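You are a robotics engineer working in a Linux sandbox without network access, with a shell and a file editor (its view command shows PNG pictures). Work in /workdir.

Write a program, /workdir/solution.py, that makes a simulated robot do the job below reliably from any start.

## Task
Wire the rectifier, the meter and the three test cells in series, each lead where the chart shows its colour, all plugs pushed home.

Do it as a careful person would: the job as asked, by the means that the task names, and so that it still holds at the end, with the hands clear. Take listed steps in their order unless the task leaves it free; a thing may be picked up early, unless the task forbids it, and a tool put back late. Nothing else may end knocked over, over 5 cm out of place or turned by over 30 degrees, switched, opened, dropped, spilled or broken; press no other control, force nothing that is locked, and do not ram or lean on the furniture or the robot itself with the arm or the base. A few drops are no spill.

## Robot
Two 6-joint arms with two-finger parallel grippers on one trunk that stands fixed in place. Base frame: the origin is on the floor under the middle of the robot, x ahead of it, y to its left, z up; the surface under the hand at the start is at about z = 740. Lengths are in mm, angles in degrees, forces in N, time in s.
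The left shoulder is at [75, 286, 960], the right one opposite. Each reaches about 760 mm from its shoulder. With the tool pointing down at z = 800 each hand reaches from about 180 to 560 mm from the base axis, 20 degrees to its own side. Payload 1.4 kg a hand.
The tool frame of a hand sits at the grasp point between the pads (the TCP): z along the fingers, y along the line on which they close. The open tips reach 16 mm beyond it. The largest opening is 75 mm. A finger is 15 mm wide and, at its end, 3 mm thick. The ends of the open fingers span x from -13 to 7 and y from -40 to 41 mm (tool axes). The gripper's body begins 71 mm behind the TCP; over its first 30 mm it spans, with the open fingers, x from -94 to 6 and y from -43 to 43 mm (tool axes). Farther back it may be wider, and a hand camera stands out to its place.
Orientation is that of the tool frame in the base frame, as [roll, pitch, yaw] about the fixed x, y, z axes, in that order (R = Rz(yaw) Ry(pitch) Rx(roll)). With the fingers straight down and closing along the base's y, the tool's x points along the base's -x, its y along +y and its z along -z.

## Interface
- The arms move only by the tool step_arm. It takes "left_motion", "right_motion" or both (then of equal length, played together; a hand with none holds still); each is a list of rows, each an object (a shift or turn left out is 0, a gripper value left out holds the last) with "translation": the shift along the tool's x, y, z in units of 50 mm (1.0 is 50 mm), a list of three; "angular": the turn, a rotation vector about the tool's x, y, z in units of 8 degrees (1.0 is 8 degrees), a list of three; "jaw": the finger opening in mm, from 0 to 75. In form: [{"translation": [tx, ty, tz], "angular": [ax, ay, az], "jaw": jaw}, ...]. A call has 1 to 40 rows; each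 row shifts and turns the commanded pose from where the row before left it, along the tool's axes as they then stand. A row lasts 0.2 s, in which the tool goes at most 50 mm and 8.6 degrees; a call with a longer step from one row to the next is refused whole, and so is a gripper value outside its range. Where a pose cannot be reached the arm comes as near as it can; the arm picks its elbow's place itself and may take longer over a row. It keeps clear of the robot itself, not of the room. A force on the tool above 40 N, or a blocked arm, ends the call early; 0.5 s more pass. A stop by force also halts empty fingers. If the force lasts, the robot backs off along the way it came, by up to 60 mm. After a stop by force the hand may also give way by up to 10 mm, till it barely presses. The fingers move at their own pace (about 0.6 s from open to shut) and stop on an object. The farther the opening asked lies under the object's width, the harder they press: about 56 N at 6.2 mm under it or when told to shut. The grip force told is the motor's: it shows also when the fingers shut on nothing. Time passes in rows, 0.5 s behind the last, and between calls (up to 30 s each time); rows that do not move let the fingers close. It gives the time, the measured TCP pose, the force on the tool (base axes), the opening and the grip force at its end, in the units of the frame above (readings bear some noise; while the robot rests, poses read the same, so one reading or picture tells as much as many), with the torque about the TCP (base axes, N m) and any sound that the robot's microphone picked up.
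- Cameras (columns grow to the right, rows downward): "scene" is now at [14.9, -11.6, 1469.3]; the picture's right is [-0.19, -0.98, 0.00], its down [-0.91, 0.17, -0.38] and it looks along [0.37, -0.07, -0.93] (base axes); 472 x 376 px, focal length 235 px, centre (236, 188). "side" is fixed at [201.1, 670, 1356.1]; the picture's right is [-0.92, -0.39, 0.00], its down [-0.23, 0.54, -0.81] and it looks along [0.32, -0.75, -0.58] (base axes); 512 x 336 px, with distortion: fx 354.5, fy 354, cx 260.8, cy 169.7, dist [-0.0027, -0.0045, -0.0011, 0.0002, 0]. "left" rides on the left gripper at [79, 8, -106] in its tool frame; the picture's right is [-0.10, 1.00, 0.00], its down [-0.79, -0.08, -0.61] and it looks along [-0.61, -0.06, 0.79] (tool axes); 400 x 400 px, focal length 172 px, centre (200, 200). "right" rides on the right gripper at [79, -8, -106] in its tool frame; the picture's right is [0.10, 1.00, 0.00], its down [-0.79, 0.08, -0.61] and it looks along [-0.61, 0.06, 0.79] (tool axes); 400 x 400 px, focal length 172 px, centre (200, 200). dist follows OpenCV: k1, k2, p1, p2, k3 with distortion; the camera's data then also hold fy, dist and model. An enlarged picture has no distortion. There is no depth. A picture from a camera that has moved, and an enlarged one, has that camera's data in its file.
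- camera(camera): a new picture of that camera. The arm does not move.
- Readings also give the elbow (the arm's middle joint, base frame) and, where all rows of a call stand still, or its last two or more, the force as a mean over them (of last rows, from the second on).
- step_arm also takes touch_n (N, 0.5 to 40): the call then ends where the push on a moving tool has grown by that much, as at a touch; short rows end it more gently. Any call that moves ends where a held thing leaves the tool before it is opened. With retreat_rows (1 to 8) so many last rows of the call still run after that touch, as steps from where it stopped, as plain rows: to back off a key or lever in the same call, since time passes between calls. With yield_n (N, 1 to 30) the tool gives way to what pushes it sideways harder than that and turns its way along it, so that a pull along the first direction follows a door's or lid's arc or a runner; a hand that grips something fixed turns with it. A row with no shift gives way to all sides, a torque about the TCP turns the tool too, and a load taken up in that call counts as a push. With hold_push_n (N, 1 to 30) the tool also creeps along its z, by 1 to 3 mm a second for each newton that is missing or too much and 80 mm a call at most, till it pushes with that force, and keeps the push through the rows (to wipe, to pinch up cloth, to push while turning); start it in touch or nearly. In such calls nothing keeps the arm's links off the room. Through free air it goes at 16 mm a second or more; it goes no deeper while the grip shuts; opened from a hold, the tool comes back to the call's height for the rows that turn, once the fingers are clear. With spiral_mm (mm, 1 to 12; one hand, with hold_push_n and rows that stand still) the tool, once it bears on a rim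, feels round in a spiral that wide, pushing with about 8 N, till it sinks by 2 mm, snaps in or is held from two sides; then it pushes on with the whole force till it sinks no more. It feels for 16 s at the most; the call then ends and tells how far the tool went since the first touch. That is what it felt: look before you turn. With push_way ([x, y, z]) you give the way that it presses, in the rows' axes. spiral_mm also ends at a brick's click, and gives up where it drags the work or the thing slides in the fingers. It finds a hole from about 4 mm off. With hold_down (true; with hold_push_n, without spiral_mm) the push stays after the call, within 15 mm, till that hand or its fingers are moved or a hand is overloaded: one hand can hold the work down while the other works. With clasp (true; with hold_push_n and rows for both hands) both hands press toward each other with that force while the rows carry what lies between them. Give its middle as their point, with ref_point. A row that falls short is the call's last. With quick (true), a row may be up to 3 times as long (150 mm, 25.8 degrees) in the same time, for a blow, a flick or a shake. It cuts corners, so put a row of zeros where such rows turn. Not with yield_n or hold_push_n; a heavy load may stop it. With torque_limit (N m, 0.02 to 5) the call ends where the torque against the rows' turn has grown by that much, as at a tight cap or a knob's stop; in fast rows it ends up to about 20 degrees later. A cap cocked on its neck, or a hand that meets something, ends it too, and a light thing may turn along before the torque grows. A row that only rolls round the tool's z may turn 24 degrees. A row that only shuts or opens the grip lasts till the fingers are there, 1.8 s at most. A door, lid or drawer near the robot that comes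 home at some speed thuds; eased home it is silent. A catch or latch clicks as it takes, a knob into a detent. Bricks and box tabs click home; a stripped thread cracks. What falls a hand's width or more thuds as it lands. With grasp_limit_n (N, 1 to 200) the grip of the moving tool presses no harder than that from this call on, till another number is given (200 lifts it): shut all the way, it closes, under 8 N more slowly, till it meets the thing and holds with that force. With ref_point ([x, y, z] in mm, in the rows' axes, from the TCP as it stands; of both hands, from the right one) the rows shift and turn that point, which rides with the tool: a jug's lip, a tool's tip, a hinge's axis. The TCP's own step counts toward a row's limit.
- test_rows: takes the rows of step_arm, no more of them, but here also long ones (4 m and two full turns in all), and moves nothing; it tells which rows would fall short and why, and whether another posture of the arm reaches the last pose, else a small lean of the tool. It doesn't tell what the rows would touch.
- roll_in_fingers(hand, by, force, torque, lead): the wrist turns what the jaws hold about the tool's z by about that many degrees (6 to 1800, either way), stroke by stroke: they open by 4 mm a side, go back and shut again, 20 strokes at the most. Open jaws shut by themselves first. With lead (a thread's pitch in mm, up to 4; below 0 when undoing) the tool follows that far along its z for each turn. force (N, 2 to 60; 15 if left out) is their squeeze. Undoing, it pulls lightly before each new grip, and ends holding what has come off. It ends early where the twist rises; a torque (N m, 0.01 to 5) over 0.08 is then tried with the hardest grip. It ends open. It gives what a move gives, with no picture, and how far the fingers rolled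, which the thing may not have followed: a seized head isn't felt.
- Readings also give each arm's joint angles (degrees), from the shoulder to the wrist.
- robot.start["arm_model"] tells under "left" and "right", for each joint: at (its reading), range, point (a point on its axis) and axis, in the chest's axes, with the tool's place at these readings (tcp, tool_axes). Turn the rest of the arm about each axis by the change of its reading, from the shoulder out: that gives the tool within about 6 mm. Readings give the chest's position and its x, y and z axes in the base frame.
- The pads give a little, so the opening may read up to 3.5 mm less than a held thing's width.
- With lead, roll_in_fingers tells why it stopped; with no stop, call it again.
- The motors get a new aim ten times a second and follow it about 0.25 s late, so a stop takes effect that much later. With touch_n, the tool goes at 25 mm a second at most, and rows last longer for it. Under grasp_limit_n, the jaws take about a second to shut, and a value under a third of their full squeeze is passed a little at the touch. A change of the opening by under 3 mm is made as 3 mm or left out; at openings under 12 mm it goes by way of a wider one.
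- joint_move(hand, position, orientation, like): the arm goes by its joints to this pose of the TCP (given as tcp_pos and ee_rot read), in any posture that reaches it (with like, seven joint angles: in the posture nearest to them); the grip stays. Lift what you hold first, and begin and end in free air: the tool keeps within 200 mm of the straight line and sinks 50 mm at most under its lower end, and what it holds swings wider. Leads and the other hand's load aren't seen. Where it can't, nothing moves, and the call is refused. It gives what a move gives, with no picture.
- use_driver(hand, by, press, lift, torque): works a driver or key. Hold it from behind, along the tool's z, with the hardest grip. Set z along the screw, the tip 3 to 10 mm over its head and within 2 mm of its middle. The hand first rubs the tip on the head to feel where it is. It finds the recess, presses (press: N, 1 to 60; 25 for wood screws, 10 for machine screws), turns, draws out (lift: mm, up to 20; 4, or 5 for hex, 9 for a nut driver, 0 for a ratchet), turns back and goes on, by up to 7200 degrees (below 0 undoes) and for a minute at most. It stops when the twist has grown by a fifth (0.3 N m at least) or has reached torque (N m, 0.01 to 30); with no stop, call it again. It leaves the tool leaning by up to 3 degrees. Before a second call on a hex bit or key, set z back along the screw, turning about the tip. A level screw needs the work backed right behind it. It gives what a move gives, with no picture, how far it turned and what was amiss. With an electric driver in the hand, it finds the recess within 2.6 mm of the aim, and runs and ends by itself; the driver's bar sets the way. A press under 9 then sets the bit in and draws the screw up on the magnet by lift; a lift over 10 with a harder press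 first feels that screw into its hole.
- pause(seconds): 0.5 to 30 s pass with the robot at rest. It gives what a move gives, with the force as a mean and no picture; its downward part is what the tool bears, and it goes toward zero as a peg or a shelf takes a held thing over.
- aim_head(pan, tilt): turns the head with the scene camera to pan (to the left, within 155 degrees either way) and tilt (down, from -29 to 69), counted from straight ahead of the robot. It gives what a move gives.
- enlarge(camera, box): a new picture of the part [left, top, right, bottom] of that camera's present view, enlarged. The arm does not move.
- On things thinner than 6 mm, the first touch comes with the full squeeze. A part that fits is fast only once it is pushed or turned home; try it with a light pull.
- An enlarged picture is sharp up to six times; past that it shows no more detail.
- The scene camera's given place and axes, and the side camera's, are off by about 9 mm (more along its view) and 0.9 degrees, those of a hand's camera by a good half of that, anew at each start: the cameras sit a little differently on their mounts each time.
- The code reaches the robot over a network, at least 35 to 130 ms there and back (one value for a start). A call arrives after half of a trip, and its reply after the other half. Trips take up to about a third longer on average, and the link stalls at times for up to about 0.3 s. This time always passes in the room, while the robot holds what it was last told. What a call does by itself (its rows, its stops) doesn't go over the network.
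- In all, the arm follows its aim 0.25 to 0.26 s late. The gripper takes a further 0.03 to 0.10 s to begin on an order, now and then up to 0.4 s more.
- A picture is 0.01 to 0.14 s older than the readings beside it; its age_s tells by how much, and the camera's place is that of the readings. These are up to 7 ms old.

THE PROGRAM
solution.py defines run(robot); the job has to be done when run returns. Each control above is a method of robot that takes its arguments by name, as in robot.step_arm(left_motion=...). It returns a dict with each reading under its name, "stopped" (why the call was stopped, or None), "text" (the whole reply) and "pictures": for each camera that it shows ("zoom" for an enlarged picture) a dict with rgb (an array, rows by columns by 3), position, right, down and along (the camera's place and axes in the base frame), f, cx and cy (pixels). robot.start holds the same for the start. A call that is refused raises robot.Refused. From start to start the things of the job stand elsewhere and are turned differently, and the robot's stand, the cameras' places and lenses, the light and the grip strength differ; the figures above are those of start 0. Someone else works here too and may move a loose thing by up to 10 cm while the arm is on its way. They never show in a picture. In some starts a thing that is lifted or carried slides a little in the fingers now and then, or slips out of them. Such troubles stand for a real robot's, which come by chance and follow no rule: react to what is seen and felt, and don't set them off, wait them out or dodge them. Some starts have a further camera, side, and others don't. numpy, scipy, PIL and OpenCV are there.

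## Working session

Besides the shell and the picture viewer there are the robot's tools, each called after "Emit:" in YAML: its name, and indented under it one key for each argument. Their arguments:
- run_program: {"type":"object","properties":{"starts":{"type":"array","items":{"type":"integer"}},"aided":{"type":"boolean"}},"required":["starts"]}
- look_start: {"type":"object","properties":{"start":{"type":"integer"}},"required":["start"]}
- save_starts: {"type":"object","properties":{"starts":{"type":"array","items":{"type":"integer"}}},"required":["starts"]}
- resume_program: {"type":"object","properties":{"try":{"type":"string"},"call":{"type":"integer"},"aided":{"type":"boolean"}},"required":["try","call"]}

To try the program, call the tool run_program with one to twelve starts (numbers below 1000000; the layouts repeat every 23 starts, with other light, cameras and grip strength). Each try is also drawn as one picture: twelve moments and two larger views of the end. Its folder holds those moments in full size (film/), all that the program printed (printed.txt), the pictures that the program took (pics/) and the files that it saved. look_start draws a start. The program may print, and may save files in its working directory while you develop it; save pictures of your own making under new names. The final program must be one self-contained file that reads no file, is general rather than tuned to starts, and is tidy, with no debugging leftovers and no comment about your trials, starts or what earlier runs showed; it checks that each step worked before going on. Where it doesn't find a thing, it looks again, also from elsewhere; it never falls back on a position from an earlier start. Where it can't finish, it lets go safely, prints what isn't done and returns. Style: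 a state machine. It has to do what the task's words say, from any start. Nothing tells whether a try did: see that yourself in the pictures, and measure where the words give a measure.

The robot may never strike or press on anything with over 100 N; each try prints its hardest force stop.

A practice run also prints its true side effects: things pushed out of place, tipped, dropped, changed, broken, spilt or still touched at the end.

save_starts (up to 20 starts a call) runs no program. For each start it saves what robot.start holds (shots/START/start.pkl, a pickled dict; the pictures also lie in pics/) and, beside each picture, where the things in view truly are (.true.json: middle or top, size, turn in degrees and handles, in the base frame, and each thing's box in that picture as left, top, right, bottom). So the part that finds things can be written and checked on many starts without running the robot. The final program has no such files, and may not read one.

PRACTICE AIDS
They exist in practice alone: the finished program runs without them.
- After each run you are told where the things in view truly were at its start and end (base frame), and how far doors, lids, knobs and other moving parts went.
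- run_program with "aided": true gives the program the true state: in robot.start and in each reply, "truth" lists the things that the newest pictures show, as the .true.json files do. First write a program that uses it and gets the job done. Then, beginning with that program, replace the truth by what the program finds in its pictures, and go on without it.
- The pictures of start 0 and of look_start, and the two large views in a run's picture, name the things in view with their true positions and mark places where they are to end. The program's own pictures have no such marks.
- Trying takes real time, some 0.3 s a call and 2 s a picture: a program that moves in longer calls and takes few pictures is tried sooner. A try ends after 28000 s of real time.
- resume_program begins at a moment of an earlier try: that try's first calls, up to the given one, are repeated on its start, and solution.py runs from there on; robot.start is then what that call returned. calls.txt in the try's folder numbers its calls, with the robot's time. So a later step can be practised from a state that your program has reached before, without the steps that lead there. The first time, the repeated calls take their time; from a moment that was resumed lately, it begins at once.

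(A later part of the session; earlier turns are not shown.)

```bash
cd /workdir; cat src/a_geometry.py src/b_vision.py
```

```text
"""Wires the rectifier, the meter and the three test cells in series, as the chart shows.

The head camera finds the sockets, reads the chart and surveys the leads. The hand cameras guide
each grasp and steer each pin into its hole. A plug counts as home once it has snapped in and is
seen in its socket. Lengths are in mm, angles in degrees and forces in N unless noted.
"""
import itertools
from contextlib import suppress
from dataclasses import dataclass, replace
from enum import Enum, auto

import cv2
import numpy as np
from scipy.optimize import least_squares, linear_sum_assignment
from scipy.spatial import ConvexHull
from scipy.spatial.transform import Rotation

UP = np.array([0.0, 0.0, 1.0])
TABLE_Z = 740.0

# The sockets, from left to right: their names, the colour of their discs, their spacing.
SOCKET_NAMES = ("rectifier -", "rectifier +", "meter IN", "meter OUT", "cell A +", "cell A -",
                "cell B +", "cell B -", "cell C +", "cell C -")
SOCKET_DISCS = ("black", "red", "grey", "grey", "red", "black", "red", "black", "red", "black")
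SOCKET_SPACING = np.array([0.0, 70, 175, 235, 345, 405, 485, 545, 625, 685])
ROW_MIDDLE = SOCKET_SPACING[-1] / 2
SOCKET_Z = TABLE_Z + 40
DISC_RADIUS = 9.0
HOLE_RADIUS = 2.2

# A plug, measured back from the tip of its pin, and a short lead's U.
COLOURS = ("red", "yellow", "green", "blue", "black")
BODY_FRONT, BODY_REAR, SLEEVE_END = 16.0, 46.0, 56.0
BODY_MIDDLE = (BODY_FRONT + BODY_REAR) / 2
BODY_RADIUS = 5.9
LYING_HEIGHT = 5.5
PINCH = 33.0  # where it is gripped
HOME_DEPTH = 16.0
LEAD_WIDTH = 82.0
LEAST_SCORE = 0.33

# One finger's outline as the hand camera sees it: tool x, distance from the pad's plane, tool z.
FINGER = np.array([[-35, 0.3, -30], [-12.8, 0, 9.5], [-5.2, 0, 16], [6, 0, 16.3], [6, 3.1, 16.3],
                   [6, 7.2, -8.4], [6, 18.1, -35]])
HAND_LENS = (172.0, np.array([400.0, 400.0]))  # focal length and picture size, in pixels


class Trouble(Exception):
    """A step did not work out."""


# ---------------------------------------------------------------------------------- geometry

def bearing(yaw):
    """The level unit vector at this angle from the base's x."""
    return np.array([np.cos(np.radians(yaw)), np.sin(np.radians(yaw)), 0.0])


def wrapped(angle):
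    return (angle + 180.0) % 360.0 - 180.0


def unit(vectors):
    return vectors / np.linalg.norm(vectors, axis=-1, keepdims=True)


def orthonormal(columns):
    u, _, v = np.linalg.svd(np.array(columns, float).T)
    return u @ v


def tool_axes(yaw, tilt):
    """The tool's axes with the fingers pointing down and leaning by tilt toward yaw."""
    return Rotation.from_euler("ZY", [yaw, -tilt], degrees=True).as_matrix() @ np.diag([-1.0, 1, -1])


@dataclass
class Pose:
    place: np.ndarray
    axes: np.ndarray

    def world(self, points):
        return self.place + np.asarray(points, float) @ self.axes.T

    def local(self, points):
        return (np.asarray(points, float) - self.place) @ self.axes

    def __matmul__(self, inner):
        return Pose(self.world(inner.place), self.axes @ inner.axes)

    def inverse(self):
        return Pose(-self.place @ self.axes, self.axes.T)

    def shifted(self, by):
        return Pose(self.place + by, self.axes)

    def raised_to(self, z):
        return self.shifted(max(0.0, z - self.place[2]) * UP)

    def turn_to(self, other):
        """The rotation vector (radians, own axes) that leads to the other pose."""
        return Rotation.from_matrix(self.axes.T @ other.axes).as_rotvec()

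    @property
    def tilt(self):
        return np.degrees(np.arctan2(-self.axes[2, 0], -self.axes[2, 2]))


@dataclass
class Row:
    """The line of sockets: its left end, the way into the holes, and how it seems to slope."""
    start: np.ndarray
    yaw: float
    slope: float = 0.0

    @property
    def inward(self):
        return bearing(self.yaw)

    @property
    def rightward(self):
        return bearing(self.yaw - 90)

    def point(self, along, depth=0.0, z=None):
        """The point so far to the right of the first socket and so far behind the panels."""
        point = self.start + along * (self.rightward + self.slope * UP) + depth * self.inward
        return point if z is None else np.array([point[0], point[1], z])

    def measure(self, points):
        """The reverse of point: (along, depth)."""
        offset = np.asarray(points, float) - self.start
        return offset @ self.rightward, offset @ self.inward

    def holes(self):
        return np.array([self.point(along) for along in SOCKET_SPACING])

    def frame(self):
        rightward = unit(self.rightward + self.slope * UP)
        return Pose(self.point(ROW_MIDDLE), np.c_[rightward, self.inward, np.cross(rightward, self.inward)])


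@dataclass
class Plug:
    """A plug that lies level."""
    colour: str
    middle: np.ndarray
    yaw: float
    score: float = 0.0

    def point(self, behind_tip):
        return self.middle + (BODY_MIDDLE - behind_tip) * bearing(self.yaw)

    @property
    def frame(self):
        """The plug's own axes (forward, left, up), placed at the tip."""
        return Pose(self.point(0), np.c_[bearing(self.yaw), bearing(self.yaw + 90), UP])

    def overlaps(self, other):
        forward, left, _ = (other.middle - self.middle) @ self.frame.axes
        return abs(forward) < 26 and abs(left) < 9


@dataclass
class Grip:
    """How a plug sits in a hand: its tip in tool axes, and the tool tilt at which it is level."""
    colour: str
    tip: np.ndarray
    tilt: float

    @property
    def frame(self):
        """The plug's own axes (forward, left, up) in the tool's, placed at the tip."""
        return Pose(self.tip, tool_axes(0, self.tilt).T)


def plug_rings():
    """Points round a plug in its own axes: of the eight-sided body, the sleeve and the cord's end."""
    def ring(behind_tip, radius):
        angles = np.radians(22.5 + 45 * np.arange(8))
        return np.c_[np.full(8, -behind_tip), radius * np.cos(angles), radius * np.sin(angles)]
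    return (np.vstack([ring(BODY_FRONT, BODY_RADIUS), ring(BODY_REAR, BODY_RADIUS)]),
            np.vstack([ring(BODY_REAR, 4.1), ring(SLEEVE_END, 3.0)]),
            np.vstack([ring(SLEEVE_END, 3.7), ring(SLEEVE_END + 6, 4.6)]))

# ---------------------------------------------------------------------------------- pictures

class View:
    """A picture, the camera that took it, and which of its pixels are not hidden by the hand."""

    def __init__(self, picture):
        self.rgb = np.asarray(picture["rgb"], np.float32)
        self.camera = Pose(np.array(picture["position"], float),
                           orthonormal([picture["right"], picture["down"], picture["along"]]))
        self.focal = picture["f"]
        self.centre = np.array([picture["cx"], picture["cy"]]) - 0.5
        self.clear = np.ones(self.rgb.shape[:2], np.float32)
        self.tool = None

    @property
    def lens(self):
        return self.focal, np.array(self.rgb.shape[1::-1], float)

    def pixel(self, points):
        local = self.camera.local(points)
        return local[..., :2] / np.maximum(local[..., 2:], 1.0) * self.focal + self.centre

    def hide(self, outline, margin):
        """Marks a polygon, widened by so many pixels, as hidden."""
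        corners = [np.int32(np.round(outline))]
        cv2.fillPoly(self.clear, corners, 0)
        cv2.polylines(self.clear, corners, True, 0, max(1, int(round(2 * margin))))


def zoom_box(camera, lens, points):
    """The part of a camera's picture, of the picture's own shape, that holds these points."""
    focal, size = lens
    local = camera.local(points)
    pixels = np.clip(local[:, :2] / np.maximum(local[:, 2:], 1.0) * focal + size / 2, 0, size)
    half = size / 2 * np.clip((np.ptp(pixels, axis=0) / size).max(), 1 / 6, 1)
    middle = np.clip((pixels.min(axis=0) + pixels.max(axis=0)) / 2, half, size - half)
    return [int(round(edge)) for edge in (*(middle - half), *(middle + half))]


class Sheet:
    """A flat piece of the world, redrawn true to scale from pictures of one camera."""

    def __init__(self, views, middle, across, down, size, step):
        self.eye, self.step = views[0].camera.place, step
        self.middle, self.span = np.asarray(middle, float), np.array([across, down])
        half = np.ceil(np.asarray(size) / 2 / step).astype(int)
        self.centre = half.astype(float)
        grid = self.place(np.stack(np.meshgrid(np.arange(2 * half[0] + 1), np.arange(2 * half[1] + 1)), -1))
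        self.rgb = np.zeros(grid.shape, np.float32)
        self.clear = np.zeros(grid.shape[:2], np.float32)
        for view in views:
            where = view.pixel(grid).astype(np.float32)
            rgb = cv2.remap(view.rgb, where, None, cv2.INTER_LINEAR, borderMode=cv2.BORDER_REPLICATE)
            clear = cv2.remap(view.clear, where, None, cv2.INTER_LINEAR) > 0.99
            both = clear & (self.clear > 0)
            if both.sum() > 200:
                rgb *= np.median((self.rgb[both] + 4) / (rgb[both] + 4), axis=0)
            fresh = self.clear == 0
            self.rgb[fresh], self.clear[fresh] = rgb[fresh], clear[fresh]

    def place(self, cells):
        return self.middle + (np.asarray(cells) - self.centre) @ self.span * self.step

    def cell(self, points):
        """Where on the sheet the camera sees these points."""
        normal = np.cross(*self.span)
        rays = np.asarray(points, float) - self.eye
        met = self.eye + rays * ((self.middle - self.eye) @ normal / (rays @ normal))[..., None]
        return (met - self.middle) @ self.span.T / self.step + self.centre


def blurred(image, sigma):
    return cv2.GaussianBlur(image, (0, 0), sigma)


def disc(radius):
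    size = 2 * int(round(radius)) + 1
    return cv2.getStructuringElement(cv2.MORPH_ELLIPSE, (size, size))


def tint(rgb, colour):
    """Rises by about one from the surroundings to a thing of this colour."""
    red, green, blue = np.moveaxis(np.log(rgb + 8), -1, 0)
    if colour == "grey":
        return (red - blue) / 0.6
    if colour == "black":
        brightest = np.maximum(np.maximum(red, green), blue)
        vividness = brightest - np.minimum(np.minimum(red, green), blue)
        return -brightest / 0.6 - 3 * np.clip(vividness - 0.5, 0, 0.5)
    excess = {"red": lambda: red - green - 0.40,
              "yellow": lambda: np.minimum(red, green) - blue - 0.34,
              "green": lambda: green - np.maximum(red, blue) - 0.12,
              "blue": lambda: blue - np.maximum(red, green) - 0.10}[colour]()
    return np.clip(excess / 0.45, 0, 1)


def stain(sheet, colour):
    """Between 0 and 1: how much each cell looks like a plug or cord of this colour."""
    rgb = blurred(sheet.rgb, 0.7)
    if colour != "black":
        return tint(rgb, colour) * sheet.clear
    darkness = cv2.morphologyEx(np.log(rgb.max(axis=2) + 8), cv2.MORPH_BLACKHAT, disc(14 / sheet.step))
    vivid = sum(tint(rgb, other) for other in COLOURS if other != colour)
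    return np.clip((darkness - 0.3) / 0.4 - 3 * vivid, 0, 1) * sheet.clear


def edges(sheet, colour, sigma):
    """The slopes (across, down) toward this colour, of about unit size at any clear edge."""
    cells = sigma / sheet.step
    image = blurred(tint(blurred(sheet.rgb, 0.7), colour), cells)
    slopes = np.stack(np.gradient(image)[::-1]) * (cells / 0.4)
    clear = cv2.erode(sheet.clear, disc(cells))
    return (slopes / np.sqrt((slopes ** 2).sum(0) + 0.4 ** 2) * clear).astype(np.float32)


def ring_contrast(image, clear, inner, outer, scale, spokes=24):
    """For each cell as a middle: how much the inner circle exceeds the outer, and the share seen."""
    total, seen = np.zeros_like(image), np.zeros_like(image)
    both = np.dstack([image, clear])
    for angle in np.arange(spokes) * 2 * np.pi / spokes:
        near, far = (cv2.warpAffine(both, np.array([[1, 0, -r * np.cos(angle)], [0, 1, -r * np.sin(angle)]]),
                                    image.shape[::-1]) for r in (inner, outer))
        visible = near[..., 1] * far[..., 1]
        step = near[..., 0] - far[..., 0]
        total += visible * step / (np.abs(step) + scale)
        seen += visible
    return total / spokes, seen / spokes


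def disc_scores(sheet, colour, blur):
    """How well a socket's disc of this colour fits round each cell, and the share of its rim seen."""
    image = blurred(tint(sheet.rgb, colour), blur / sheet.step)
    return ring_contrast(image, sheet.clear, (DISC_RADIUS - 1.3 * blur) / sheet.step,
                         (DISC_RADIUS + 1.3 * blur) / sheet.step, 0.3, 24 if blur > 0.6 else 48)


def peak(image, around=None, reach=0):
    """The highest value (within reach of a cell, if given) and where it lies, between the cells."""
    low = np.zeros(2, int)
    if around is not None:
        low = np.clip(np.round(around - reach).astype(int), 0, np.array(image.shape[::-1]) - 1)
        image = image[low[1]:low[1] + int(2 * reach) + 1, low[0]:low[0] + int(2 * reach) + 1]
    row, column = np.unravel_index(np.argmax(image), image.shape)
    cell = np.array([column, row], float)
    for k, (line, at) in enumerate(((image[row], column), (image[:, column], row))):
        if 0 < at < len(line) - 1:
            bend = 2 * line[at] - line[at - 1] - line[at + 1]
            cell[k] += (line[at + 1] - line[at - 1]) / (2 * bend + 1e-9)
    return float(image[row, column]), cell + low


def match_row(scores, offsets, scales, slopes, bends, reach):
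    """Slides a row of marks, each with its own scores, within reach of a sheet's middle.

    The row may be scaled, sloped and bent by perspective. Gives the best mean score and the cells.
    """
    pad = 2 * int(np.abs(offsets).max()) + max(reach)
    padded = [np.pad(cv2.dilate(score, disc(2)), pad) for score in scores]
    corner = np.array(scores[0].shape[::-1]) // 2 - reach
    best = (-np.inf, None)
    for scale, slope, bend in itertools.product(scales, slopes, bends):
        corners = corner + np.round(np.outer(offsets * scale / (1 + bend * offsets), [1, slope])).astype(int)
        total = sum(score[y:y + 2 * reach[1], x:x + 2 * reach[0]] for score, (x, y) in zip(padded, corners + pad))
        if total.max() / len(scores) > best[0]:
            value, cell = peak(total)
            best = (value / len(scores), corners + cell)
    return best


# ---------------------------------------------------------------------------------- finding things

def sight_sockets(views, guess, sockets, depths, bends, reach):
    """Looks for these sockets near a guessed row. Gives those found and the rays to them."""
    spacing = SOCKET_SPACING[sockets]
    about = spacing.mean()
    size = (2.3 * np.abs(spacing - about).max() + 2 * reach[0], 2 * reach[1] + 60)
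    best = (-np.inf,)
    for depth in depths:
        sheet = Sheet(views, guess.point(about, depth), guess.rightward, -UP, size, 1.0)
        by_colour = {colour: disc_scores(sheet, colour, 1.0)[0] for colour in set(SOCKET_DISCS)}
        scores = [np.maximum(by_colour[SOCKET_DISCS[k]] - 0.2, 0) for k in sockets]
        value, cells = match_row(scores, spacing - about, np.arange(0.91, 1.095, 0.015),
                                 np.arange(-0.135, 0.14, 0.015), bends, reach)
        if value > best[0]:
            best = (value, sheet, scores, cells)
    _, sheet, scores, cells = best
    values, cells = (np.array(part) for part in zip(*(peak(score, cell, 6) for score, cell in zip(scores, cells))))
    found = values > 0.22
    snap("sockets", sheet, [(cell, 12) for cell in cells[found]], str(values))  # dev
    return np.array(sockets)[found], unit(sheet.place(cells[found]) - sheet.eye)


def find_row(views, guess):
    """The row of sockets as the head camera sees it, or None."""
    found, rays = sight_sockets(views, guess, np.arange(len(SOCKET_NAMES)), (-70, 0, 70), [0], (170, 80))
    if len(found) < 8:
        return None

    def misfit(x):
        offsets = Row(x[:3], x[3], x[4]).holes()[found] - views[0].camera.place
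        return np.r_[np.cross(rays, offsets).ravel(), 0.03 * (x[3] - guess.yaw)]

    fit = least_squares(misfit, np.r_[guess.start, guess.yaw, 0.0], loss="soft_l1", f_scale=0.5)
    misses = np.linalg.norm(fit.fun[:-1].reshape(-1, 3), axis=1)
    log("row", found, fit.x, misses)  # dev
    return Row(fit.x[:3], fit.x[3], fit.x[4]) if (misses < 2.5).sum() >= 8 else None


def read_wiring(view, row):
    """Reads the chart behind the row: for each colour the two sockets it joins, or None."""
    sheet = Sheet([view], row.point(ROW_MIDDLE, 190, TABLE_Z + 270), row.rightward, -UP, (760, 320), 1.2)
    light = blurred(np.log(sheet.rgb.max(axis=2) + 8), 0.7)
    inside = ring_contrast(light, sheet.clear, 2.0, 5.7, 0.15)[0]
    outside = -ring_contrast(light, sheet.clear, 5.7, 9.0, 0.15)[0]
    rings = np.maximum(np.minimum(inside, outside), 0)
    value, cells = match_row([rings] * len(SOCKET_NAMES), (SOCKET_SPACING - ROW_MIDDLE) / sheet.step,
                             np.arange(0.54, 0.76, 0.007), np.arange(-0.08, 0.085, 0.01), [0], (140, 130))
    paper = np.median(cv2.getRectSubPix(sheet.rgb, (200, 100), tuple(cells.mean(axis=0))), axis=(0, 1))
    fits = np.zeros((len(cells), len(COLOURS)))
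    for k, cell in enumerate(cells):
        patch = cv2.getRectSubPix(sheet.rgb, (15, 9), tuple(cell + [0, 33 / sheet.step])).mean(axis=0)
        line = patch[np.argmin(patch.min(axis=1))] * 150 / paper
        fits[k, :-1] = [tint(line, colour) for colour in COLOURS[:-1]]
        fits[k, -1] = np.clip(2 - line.max() / 60, 0, 1) * (1 - fits[k].max())
    _, slots = linear_sum_assignment(np.repeat(fits, 2, axis=1), maximize=True)
    log("chart", value, fits[np.arange(len(cells)), slots // 2], np.sort(fits, 1)[:, -2].max(), slots // 2)  # dev
    if value < 0.2 or fits[np.arange(len(cells)), slots // 2].min() < 0.3:
        return None
    return {colour: tuple(int(k) for k in np.flatnonzero(slots // 2 == n)) for n, colour in enumerate(COLOURS)}


def outline_scores(sheet, slopes, frame, reach):
    """How well the outline of a plug with these axes fits, for each shift on the sheet within reach."""
    shapes = [sheet.cell(frame.world(points)) for points in plug_rings()]
    low = np.floor(np.vstack(shapes).min(axis=0)).astype(int) - 3
    size = np.ceil(np.vstack(shapes).max(axis=0)).astype(int) + 4 - low
    plug, cord = np.zeros(size[::-1], np.uint8), np.zeros(size[::-1], np.uint8)
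    for image, shape in zip((plug, plug, cord), shapes):
        hull = cv2.convexHull(np.int32(np.round((shape - low + 0.5) * 4 - 0.5)))
        fine = cv2.fillConvexPoly(np.zeros(4 * size[::-1], np.uint8), hull, 255)
        np.maximum(image, cv2.resize(fine, tuple(size), interpolation=cv2.INTER_AREA), out=image)
    normals = np.stack(np.gradient(plug.astype(np.float32))[::-1]) * (cord == 0)
    reach = np.round(np.asarray(reach) / sheet.step).astype(int)
    window = np.array([[1, 0, reach[0] - low[0]], [0, 1, reach[1] - low[1]]], float)
    total = sum(cv2.matchTemplate(cv2.warpAffine(slope, window, tuple(size + 2 * reach)), normal, cv2.TM_CCORR)
                for slope, normal in zip(slopes, normals))
    shifts = np.stack(np.meshgrid(*(np.arange(-n, n + 1) * sheet.step for n in reach)), -1)
    return total / np.hypot(*normals).sum(), shifts


class PlugFinder:
    """Finds the plugs of one colour that lie in the plane of a level sheet."""

    def __init__(self, sheet, colour, sigma):
        self.sheet, self.colour = sheet, colour
        self.stain, self.slopes = stain(sheet, colour), edges(sheet, colour, sigma)

    def fit(self, guess, reach, turn, pull=0.0):
        """The plug that fits best within reach and turn of a guess; pull favours the guess."""
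        sheet, best = self.sheet, replace(guess, score=-np.inf)
        for yaws in (np.arange(-turn, turn + 1, 6.0), np.arange(-3, 4, 1.5)):
            around = best
            for yaw in around.yaw + yaws:
                frame = replace(around, yaw=yaw).frame
                scores, shifts = outline_scores(sheet, self.slopes, frame, (reach, reach))
                away = np.linalg.norm(around.middle - guess.middle + shifts @ sheet.span, axis=-1)
                score, cell = peak(scores - pull * (away + abs(wrapped(yaw - guess.yaw))))
                if score > best.score:
                    shift = shifts[0, 0] + cell * sheet.step
                    best = Plug(self.colour, around.middle + shift @ sheet.span, wrapped(yaw), score)
            reach = 3
        lines = best.frame.world([[[-behind, left, 0] for behind in range(19, 46, 4)] for left in range(-4, 5)])
        stripes = cv2.remap(self.stain, np.float32(sheet.cell(lines)), None, cv2.INTER_LINEAR).mean(axis=1)
        fill = min(stripes[:4].mean(), stripes[5:].mean())  # the top's sheen may blank the middle
        log("   fill", self.colour, best.middle, best.yaw, best.score, fill) if VERBOSE else 0  # dev
        return replace(best, score=best.score * min(1.0, fill / 0.55))

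    def search(self, allowed):
        """All plugs that lie on the allowed cells, the surest first."""
        step = self.sheet.step
        filled = cv2.morphologyEx(self.stain, cv2.MORPH_CLOSE, disc(3 / step))
        bulk = blurred(cv2.erode(filled, disc(3 / step)), 5 / step) * allowed
        plugs = []
        for _ in range(12):
            value, cell = peak(bulk)
            if value < 0.03:
                break
            cv2.circle(bulk, tuple(np.int32(cell)), int(15 / step), 0, -1)
            plugs.append(self.fit(Plug(self.colour, self.sheet.place(cell), 0.0), 14, 177))
        distinct = []
        for plug in sorted(plugs, key=lambda plug: -plug.score):
            on_allowed = cv2.getRectSubPix(allowed, (1, 1), tuple(self.sheet.cell(plug.middle)))[0, 0]
            if on_allowed and plug.score > LEAST_SCORE and not any(plug.overlaps(other) for other in distinct):
                distinct.append(plug)
        return distinct


def finger_outlines(opening, points=FINGER):
    return [(points + [0, opening / 2, 0]) * [1, side, 1] for side in (1, -1)]


def find_camera_shift(shots):
    """How far a hand camera sits from its given place (tool axes), from (view, opening) pairs."""
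    counts = (8, 4, 4, 3, 12, 10)
    points = np.vstack([np.linspace(a, b, n + 2)[1:-1] for a, b, n in zip(FINGER, FINGER[1:], counts)])
    ahead = points + 0.1 * np.repeat(unit(np.diff(FINGER, axis=0)), counts, axis=0)
    best = np.zeros(3)
    for spacing, steps, width in ((2.0, 9, 1.6), (0.8, 3, 0.7), (0.3, 3, 0.4)):
        shifts = best + spacing * np.array(list(itertools.product(range(-steps, steps + 1), repeat=3)))
        scores = np.zeros(len(shifts))
        for view, opening in shots:
            light = blurred(np.log(view.rgb.max(axis=2) + 8), 1.0)
            for side, here, there in zip((1, -1), finger_outlines(opening, points), finger_outlines(opening, ahead)):
                pixels = view.pixel(view.tool.world(here - shifts[:, None]))
                along = unit(view.pixel(view.tool.world(there - shifts[:, None])) - pixels)
                outward = along[..., ::-1] * [side, -side] * width * view.focal / 140
                outer, inner = (cv2.remap(light, np.float32(pixels + sign * outward), None, cv2.INTER_LINEAR,
                                          borderMode=cv2.BORDER_REPLICATE) for sign in (1, -1))
                scores += np.tanh((outer - inner) / 0.5).mean(axis=1) / (2 * len(shots))
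        best = shifts[np.argmax(scores)]
    log("camera", best, scores.max())  # dev
    return best if scores.max() > 0.2 else None


def fit_grip(view, grip):
    """Refits a held plug by the rims of its body. Gives the grip and its score.

    The front's upper rim and the rear's lower one stand against other colours; the rear's upper
    rim shows only as a change of light.
    """
    behind = np.repeat([BODY_FRONT, BODY_REAR, BODY_REAR], [15, 10, 10])
    angles = np.radians(np.r_[np.linspace(40, 140, 15), np.linspace(205, 240, 5), np.linspace(300, 335, 5),
                              np.linspace(45, 135, 10)])
    rims, inside = (np.c_[PINCH - behind, radius * np.cos(angles), radius * np.sin(angles)] for radius in (5.65, 5.0))
    pinch = Pose(grip.frame.world([-PINCH, 0, 0]), grip.frame.axes)
    inward = unit(view.pixel((view.tool @ pinch).world(inside)) - view.pixel((view.tool @ pinch).world(rims)))
    rgb = blurred(view.rgb, 1.0)
    paint, light = np.tanh(2 * tint(rgb, grip.colour)), np.log(rgb.max(axis=2) + 8)
    if grip.colour == "black":
        paint = tint(rgb, "black") - 2 * tint(rgb, "grey")
    best = np.zeros(4)  # shifts forward, to the left and up, and the pitch
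    for blur, steps, counts in ((0.4, (4, 0.6, 0.4, 1.5), (1, 1, 11, 7)), (0.22, (1.0, 0.25, 0.2, 0.6), (4, 3, 6, 3))):
        sigma = blur * view.focal / 135
        slopes = np.gradient(blurred(np.dstack([paint, 2 * light]), sigma) * sigma / 0.4, axis=(1, 0))
        trials = best + steps * np.array(list(itertools.product(*(range(-n, n + 1) for n in counts))))
        turns = Rotation.from_euler("y", -trials[:, 3:], degrees=True).as_matrix()
        where = np.float32(view.pixel((view.tool @ pinch).world(rims @ turns.transpose(0, 2, 1) + trials[:, None, :3])))
        rises = sum(cv2.remap(slope, where, None, cv2.INTER_LINEAR) * way[:, None] for slope, way in zip(slopes, inward.T))
        contrast = np.c_[rises[:, :25, 0], np.abs(rises[:, 25:, 1])]
        weights = np.repeat([1.0, 1.0, 0.4], [15, 10, 10]) * view.clear[tuple(np.int32(where[len(where) // 2].T[::-1]))]
        scores = contrast / np.hypot(contrast, 0.4) @ weights / (weights.sum() + 1)
        chosen = np.argmax(scores - 0.015 * np.log1p((trials / [3.0, 1.0, 0.8, 2.5]) ** 2).sum(axis=1))
        best = trials[chosen]
    log("  grip fit", best, scores[chosen])  # dev
    FIT[:] = [best, where[chosen][weights > 0]]  # dev
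    tip = best[:3] + turns[chosen] @ [PINCH, 0, 0]
    return Grip(grip.colour, pinch.world(tip), grip.tilt - best[3]), scores[chosen]


def find_hole(view, grip, guess, yaw, colour, reach):
    """Finds a socket's hole, seen past the held plug, within reach of a guess. None if it is hidden."""
    for points in plug_rings():
        pixels = view.pixel(view.tool.world(grip.frame.world(points)))
        view.hide(cv2.convexHull(np.float32(pixels))[:, 0], 0.5 * view.focal / 155)
    size = 2 * (reach + DISC_RADIUS + 2)
    sheet = Sheet([view], guess, bearing(yaw - 90), -UP, (size, size), 0.2)
    rim, rim_seen = disc_scores(sheet, colour, 0.45)
    light = blurred(np.log(sheet.rgb.max(axis=2) + 8), 0.25 / sheet.step)
    hole, hole_seen = ring_contrast(-light, sheet.clear, (HOLE_RADIUS - 0.5) / sheet.step,
                                    (HOLE_RADIUS + 0.45) / sheet.step, 0.3)
    score, cell = peak(rim - 0.3 * rim_seen + 0.3 * (hole - 0.3 * hole_seen), sheet.centre, reach / sheet.step)
    snap("hole", sheet, [(cell, DISC_RADIUS / sheet.step), (cell, HOLE_RADIUS / sheet.step), (sheet.cell(view.tool.world(grip.tip)), 2)], "%.3f" % score)  # dev
    return sheet.place(cell) if score > 0.03 else None
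```

```bash
cd /workdir; cat src/c_motion.py
```

```text
# ---------------------------------------------------------------------------------- the arms

JOINTS = [0, 1, 3, 4, 5, 6]
STIFFNESS = np.array([80, 70, 80, 10.5, 10, 10]) * 1000.0  # N mm per radian
PLAY = np.radians([0.13, 0.29, 0.13, 0.17, 0.19, 0.15])  # how far friction lets each joint trail
OFFSET_SPREAD = np.radians([0.5, 1.2, 0.7, 3.0, 1.5, 2.5])  # how far the joints may be from their readings
PLACE_SPREAD = 2.5  # how far the TCP may be from its reading, in the middle of its range
GRIPPER_BODY = np.array([[-50, 30, -30], [-96, 43, -46], [-96, 43, -101], [6, 43, -101], [6, 43, -65]])
TRAVEL_Z = TABLE_Z + 135


class Chain:
    """One arm's kinematics. Joint angles are in radians."""

    def __init__(self, model, chest):
        self.rest = np.radians(model["at"])[JOINTS]
        self.limits = np.radians(model["range"])[JOINTS]
        self.points = chest.world(model["point"])[JOINTS]
        self.axes = unit(np.array(model["axis"], float)[JOINTS]) @ chest.axes.T
        self.tool = chest @ Pose(np.array(model["tcp"], float), orthonormal(model["tool_axes"]))

    def forward(self, angles):
        """The tool's pose, and how it shifts and turns with each joint."""
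        link, points, axes = Pose(np.zeros(3), np.eye(3)), [], []
        for point, axis, angle in zip(self.points, self.axes, angles - self.rest):
            points.append(link.world(point))
            axes.append(link.axes @ axis)
            turn = cv2.Rodrigues(axis * angle)[0]
            link = link @ Pose(point - turn @ point, turn)
        tool = link @ self.tool
        return tool, np.vstack([np.cross(axes, tool.place - points).T, np.transpose(axes)])

    def pose(self, angles):
        return self.forward(angles)[0]

    def inverse(self, target, angles):
        """The joint angles near the given ones that reach a pose, or None."""
        for _ in range(40):
            tool, jacobian = self.forward(angles)
            error = np.r_[target.place - tool.place, tool.axes @ tool.turn_to(target)]
            step = np.linalg.lstsq(jacobian, error, rcond=None)[0]
            angles = angles + step * min(1.0, 0.35 / (np.abs(step).max() + 1e-12))
            if np.abs(step).max() < 1e-5:
                return angles
        return None


def rows_between(start, end, pace):
    """Equal rows, of so many mm at most, from one commanded pose to another."""
    turn, shift = start.turn_to(end), start.local(end.place)
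    count = int(max(np.linalg.norm(shift) / pace, np.degrees(np.linalg.norm(turn)) / 7)) + 1
    return [{"translation": (shift @ cv2.Rodrigues(turn * k / count)[0] / count / 50).tolist(),
             "angular": (np.degrees(turn) / count / 8).tolist()} for k in range(count)]


class Hand:
    """One arm with its gripper and camera. Poses are true ones: the readings' offsets are taken off."""

    def __init__(self, robot, name):
        self.robot, self.name = robot, name
        self.side = 1 if name == "left" else -1
        start = robot.start
        chest = Pose(np.array(start["chest position"], float), orthonormal(start["chest axes"]))
        self.chain = Chain(start["arm_model"][name], chest)
        self.offsets, self.sag = np.zeros(len(JOINTS)), np.zeros(len(JOINTS))
        self.base_shift, self.camera_shift = np.zeros(3), np.zeros(3)
        self.heard_snap = False
        self.note(start)
        self.aim = self.chain.pose(self.readings)
        self.mount = self.aim.inverse() @ View(start["pictures"][name]).camera
        self.floor = TABLE_Z + 2
        self.grip = None

    def note(self, reply):
        """Takes over the readings of a reply."""
        axes = Rotation.from_euler("xyz", reply[f"{self.name}_ee_rot"], degrees=True).as_matrix()
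        tool = Pose(np.array(reply[f"{self.name}_tcp_pos"], float), axes)
        self.readings = self.chain.inverse(tool, np.radians(reply[f"{self.name}_joint angles"])[JOINTS])
        self.opening = reply[f"{self.name}_gripper_width"]
        self.heard_snap |= "snap" in reply["text"]

    @property
    def angles(self):
        return self.readings + self.offsets

    @property
    def pose(self):
        return self.chain.pose(self.angles).shifted(self.base_shift)

    @property
    def tip(self):
        return self.pose.world(self.grip.tip)

    def reaches(self, *targets):
        """Whether the arm can take these poses, one after the other."""
        rows, aim = [], self.aim
        for target in targets:
            angles = self.chain.inverse(target.shifted(-self.base_shift), self.chain.rest)
            if angles is None:
                return False
            angles = angles - self.offsets
            if np.min([angles - self.chain.limits[:, 0], self.chain.limits[:, 1] - angles]) < np.radians(3):
                return False
            ahead = self.chain.pose(angles)
            rows.append({"translation": (aim.local(ahead.place) / 50).tolist(),
                         "angular": (np.degrees(aim.turn_to(ahead)) / 8).tolist()})
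            aim = ahead
        text = self.robot.test_rows(**{f"{self.name}_motion": rows})["text"]
        log("  test", self.name, targets[-1].place, text[:200]) if "every row is in reach" not in text else 0  # dev
        return "every row is in reach" in text

    def send(self, rows, aim):
        """Plays the rows that lead to an aim. Gives why they were stopped, if they were."""
        for first in range(0, len(rows), 40):
            reply = self.robot.step_arm(**{f"{self.name}_motion": rows[first:first + 40]})
            self.note(reply)
            dev_reply(self, reply)  # dev
            if reply["stopped"]:
                self.aim = self.chain.pose(self.readings)
                return reply["stopped"]
            if "out of reach" in reply["text"]:
                self.aim = self.chain.pose(self.readings + self.sag)
                raise Trouble(f"the {self.name} arm falls short of its way")
        self.aim = aim
        return None

    def follow(self, orders, pace, jaw=None):
        """Commands these joint angles, one after the other."""
        aims = [self.aim] + [self.chain.pose(order - self.offsets + self.sag) for order in orders]
        rows = [row for start, end in zip(aims, aims[1:]) for row in rows_between(start, end, pace)]
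        if jaw is not None:
            rows[0]["jaw"] = jaw
        return self.send(rows + [{"translation": [0, 0, 0]}], aims[-1])

    def solve(self, target, near):
        angles = self.chain.inverse(target.shifted(-self.base_shift), near)
        if angles is None:
            raise Trouble(f"the {self.name} arm cannot reach {np.round(target.place)}")
        return angles

    def move(self, *targets, jaw=None, pace=35.0, touching=False):
        """Goes through these poses, allowing for friction. Unless touching, the sag is learnt anew."""
        goals = [self.angles]
        for target in targets:
            goals.append(self.solve(target, goals[-1]))
        stopped = self.follow(goals[1:] + PLAY * np.clip(np.diff(goals, axis=0) / np.radians(0.15), -1, 1), pace, jaw)
        log("  move", self.name, target.place, "err", self.pose.place - target.place, np.degrees(self.pose.turn_to(target)), "sag", np.degrees(self.sag), "w", self.opening) if MOVES else 0  # dev
        if stopped:
            raise Trouble(f"the {self.name} arm {stopped}")
        if not touching:
            self.learn_sag(goals[-1] - self.angles)

    def press(self, target, way, forces):
        """Winds the soft joints up so that, at this pose, the plug's tip exerts one force after another."""
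        goal = self.solve(target, self.angles)
        per_newton = np.r_[way, np.cross(target.axes @ self.grip.tip, way)] @ self.chain.forward(goal)[1] / STIFFNESS
        self.follow(goal + np.outer(forces, per_newton), 12.0)

    def learn_sag(self, missed):
        """Small misses are mostly chance and count in part; after a large one the aim is set anew."""
        if np.abs(missed).max() < np.radians(1.5):
            self.sag = self.sag + 0.35 * missed
        else:
            log("  rebase", self.name, np.degrees(missed))  # dev
            self.aim = self.chain.pose(self.readings + self.sag)

    def settle(self, target, within, point=(0, 0, 0)):
        """Moves until this point of the tool is within so much of its target. Gives what is left."""
        for _ in range(5):
            error = np.linalg.norm(self.pose.world(point) - target.world(point))
            if error < within:
                break
            self.move(target, pace=15.0)
        return np.linalg.norm(self.pose.world(point) - target.world(point))

    def travel(self, target, height=TRAVEL_Z, jaw=None):
        """Goes up to a safe height, across, and down to a pose."""
        self.move(self.pose.raised_to(height), target.raised_to(height), target, jaw=jaw)
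        if self.settle(target, 5.0) > 15:
            raise Trouble(f"the {self.name} arm did not get to {np.round(target.place)}")

    def set_jaw(self, opening):
        self.send([{"jaw": opening}, {"jaw": opening}], self.aim)

    def look(self, points=None, box=None):
        """An enlarged view of these points or of this box, with the fingers marked as hidden."""
        if box is None:
            box = zoom_box(self.pose @ self.mount.shifted(self.camera_shift), HAND_LENS, points)
        reply = self.robot.enlarge(camera=self.name, box=box)
        view = View(reply["pictures"]["zoom"])
        self.readings = self.chain.inverse(view.camera @ self.mount.inverse(), self.readings)
        view.tool = self.pose
        view.camera = view.tool @ self.mount.shifted(self.camera_shift)
        for outline in finger_outlines(max(self.opening, 2 * LYING_HEIGHT if self.grip else 0)):
            view.hide(view.pixel(view.tool.world(outline)), 0.5 * view.focal / 135)
        dev_look(self, reply, view)  # dev
        return view


def hand_hull(opening):
    """The planes that bound the fingers and the gripper's body, in tool axes."""
    return ConvexHull(np.vstack([*finger_outlines(opening), GRIPPER_BODY, GRIPPER_BODY * [1, -1, 1]])).equations


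@dataclass
class Sighting:
    """Sockets that a hand camera saw: the joint readings then, and the rays in tool axes."""
    hand: Hand
    readings: np.ndarray
    sockets: np.ndarray
    rays: np.ndarray


def calibrate(hands, sightings, seen_row):
    """Fits the arms' errors and the true row to the sightings. Gives the row and the misses."""
    middles = {hand: Pose(np.array([440.0, 286 * hand.side, TABLE_Z + 60]), tool_axes(0, 0)) for hand in hands}
    postures = {hand: hand.chain.inverse(middles[hand], hand.chain.rest) for hand in hands}

    def apply(x):
        for hand, errors in zip(hands, np.split(x[3:], len(hands))):
            hand.offsets = errors[3:] * OFFSET_SPREAD
            drift = hand.chain.pose(postures[hand] + hand.offsets).place - middles[hand].place
            hand.base_shift = errors[:3] * PLACE_SPREAD - drift
        return Row(seen_row.start + [15 * x[0], 15 * x[1], 0], seen_row.yaw + 1.5 * x[2])

    def misses(row):
        for seen in sightings:
            hand = seen.hand
            tool = hand.chain.pose(seen.readings + hand.offsets).shifted(hand.base_shift)
            yield np.cross(seen.rays, tool.local(row.holes()[seen.sockets]) - hand.mount.place - hand.camera_shift)

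    fit = least_squares(lambda x: np.r_[2 * np.vstack(list(misses(apply(x)))).ravel(), x],
                        np.zeros(3 + (3 + len(JOINTS)) * len(hands)), loss="soft_l1", f_scale=1.5)
    row = apply(fit.x)
    log("calibrate", row.start, row.yaw, *[np.r_[np.degrees(hand.offsets), hand.base_shift] for hand in hands], np.array([np.median(np.linalg.norm(m, axis=1)) for m in misses(row)]))  # dev
    return row, [np.linalg.norm(miss, axis=1) for miss in misses(row)]
```

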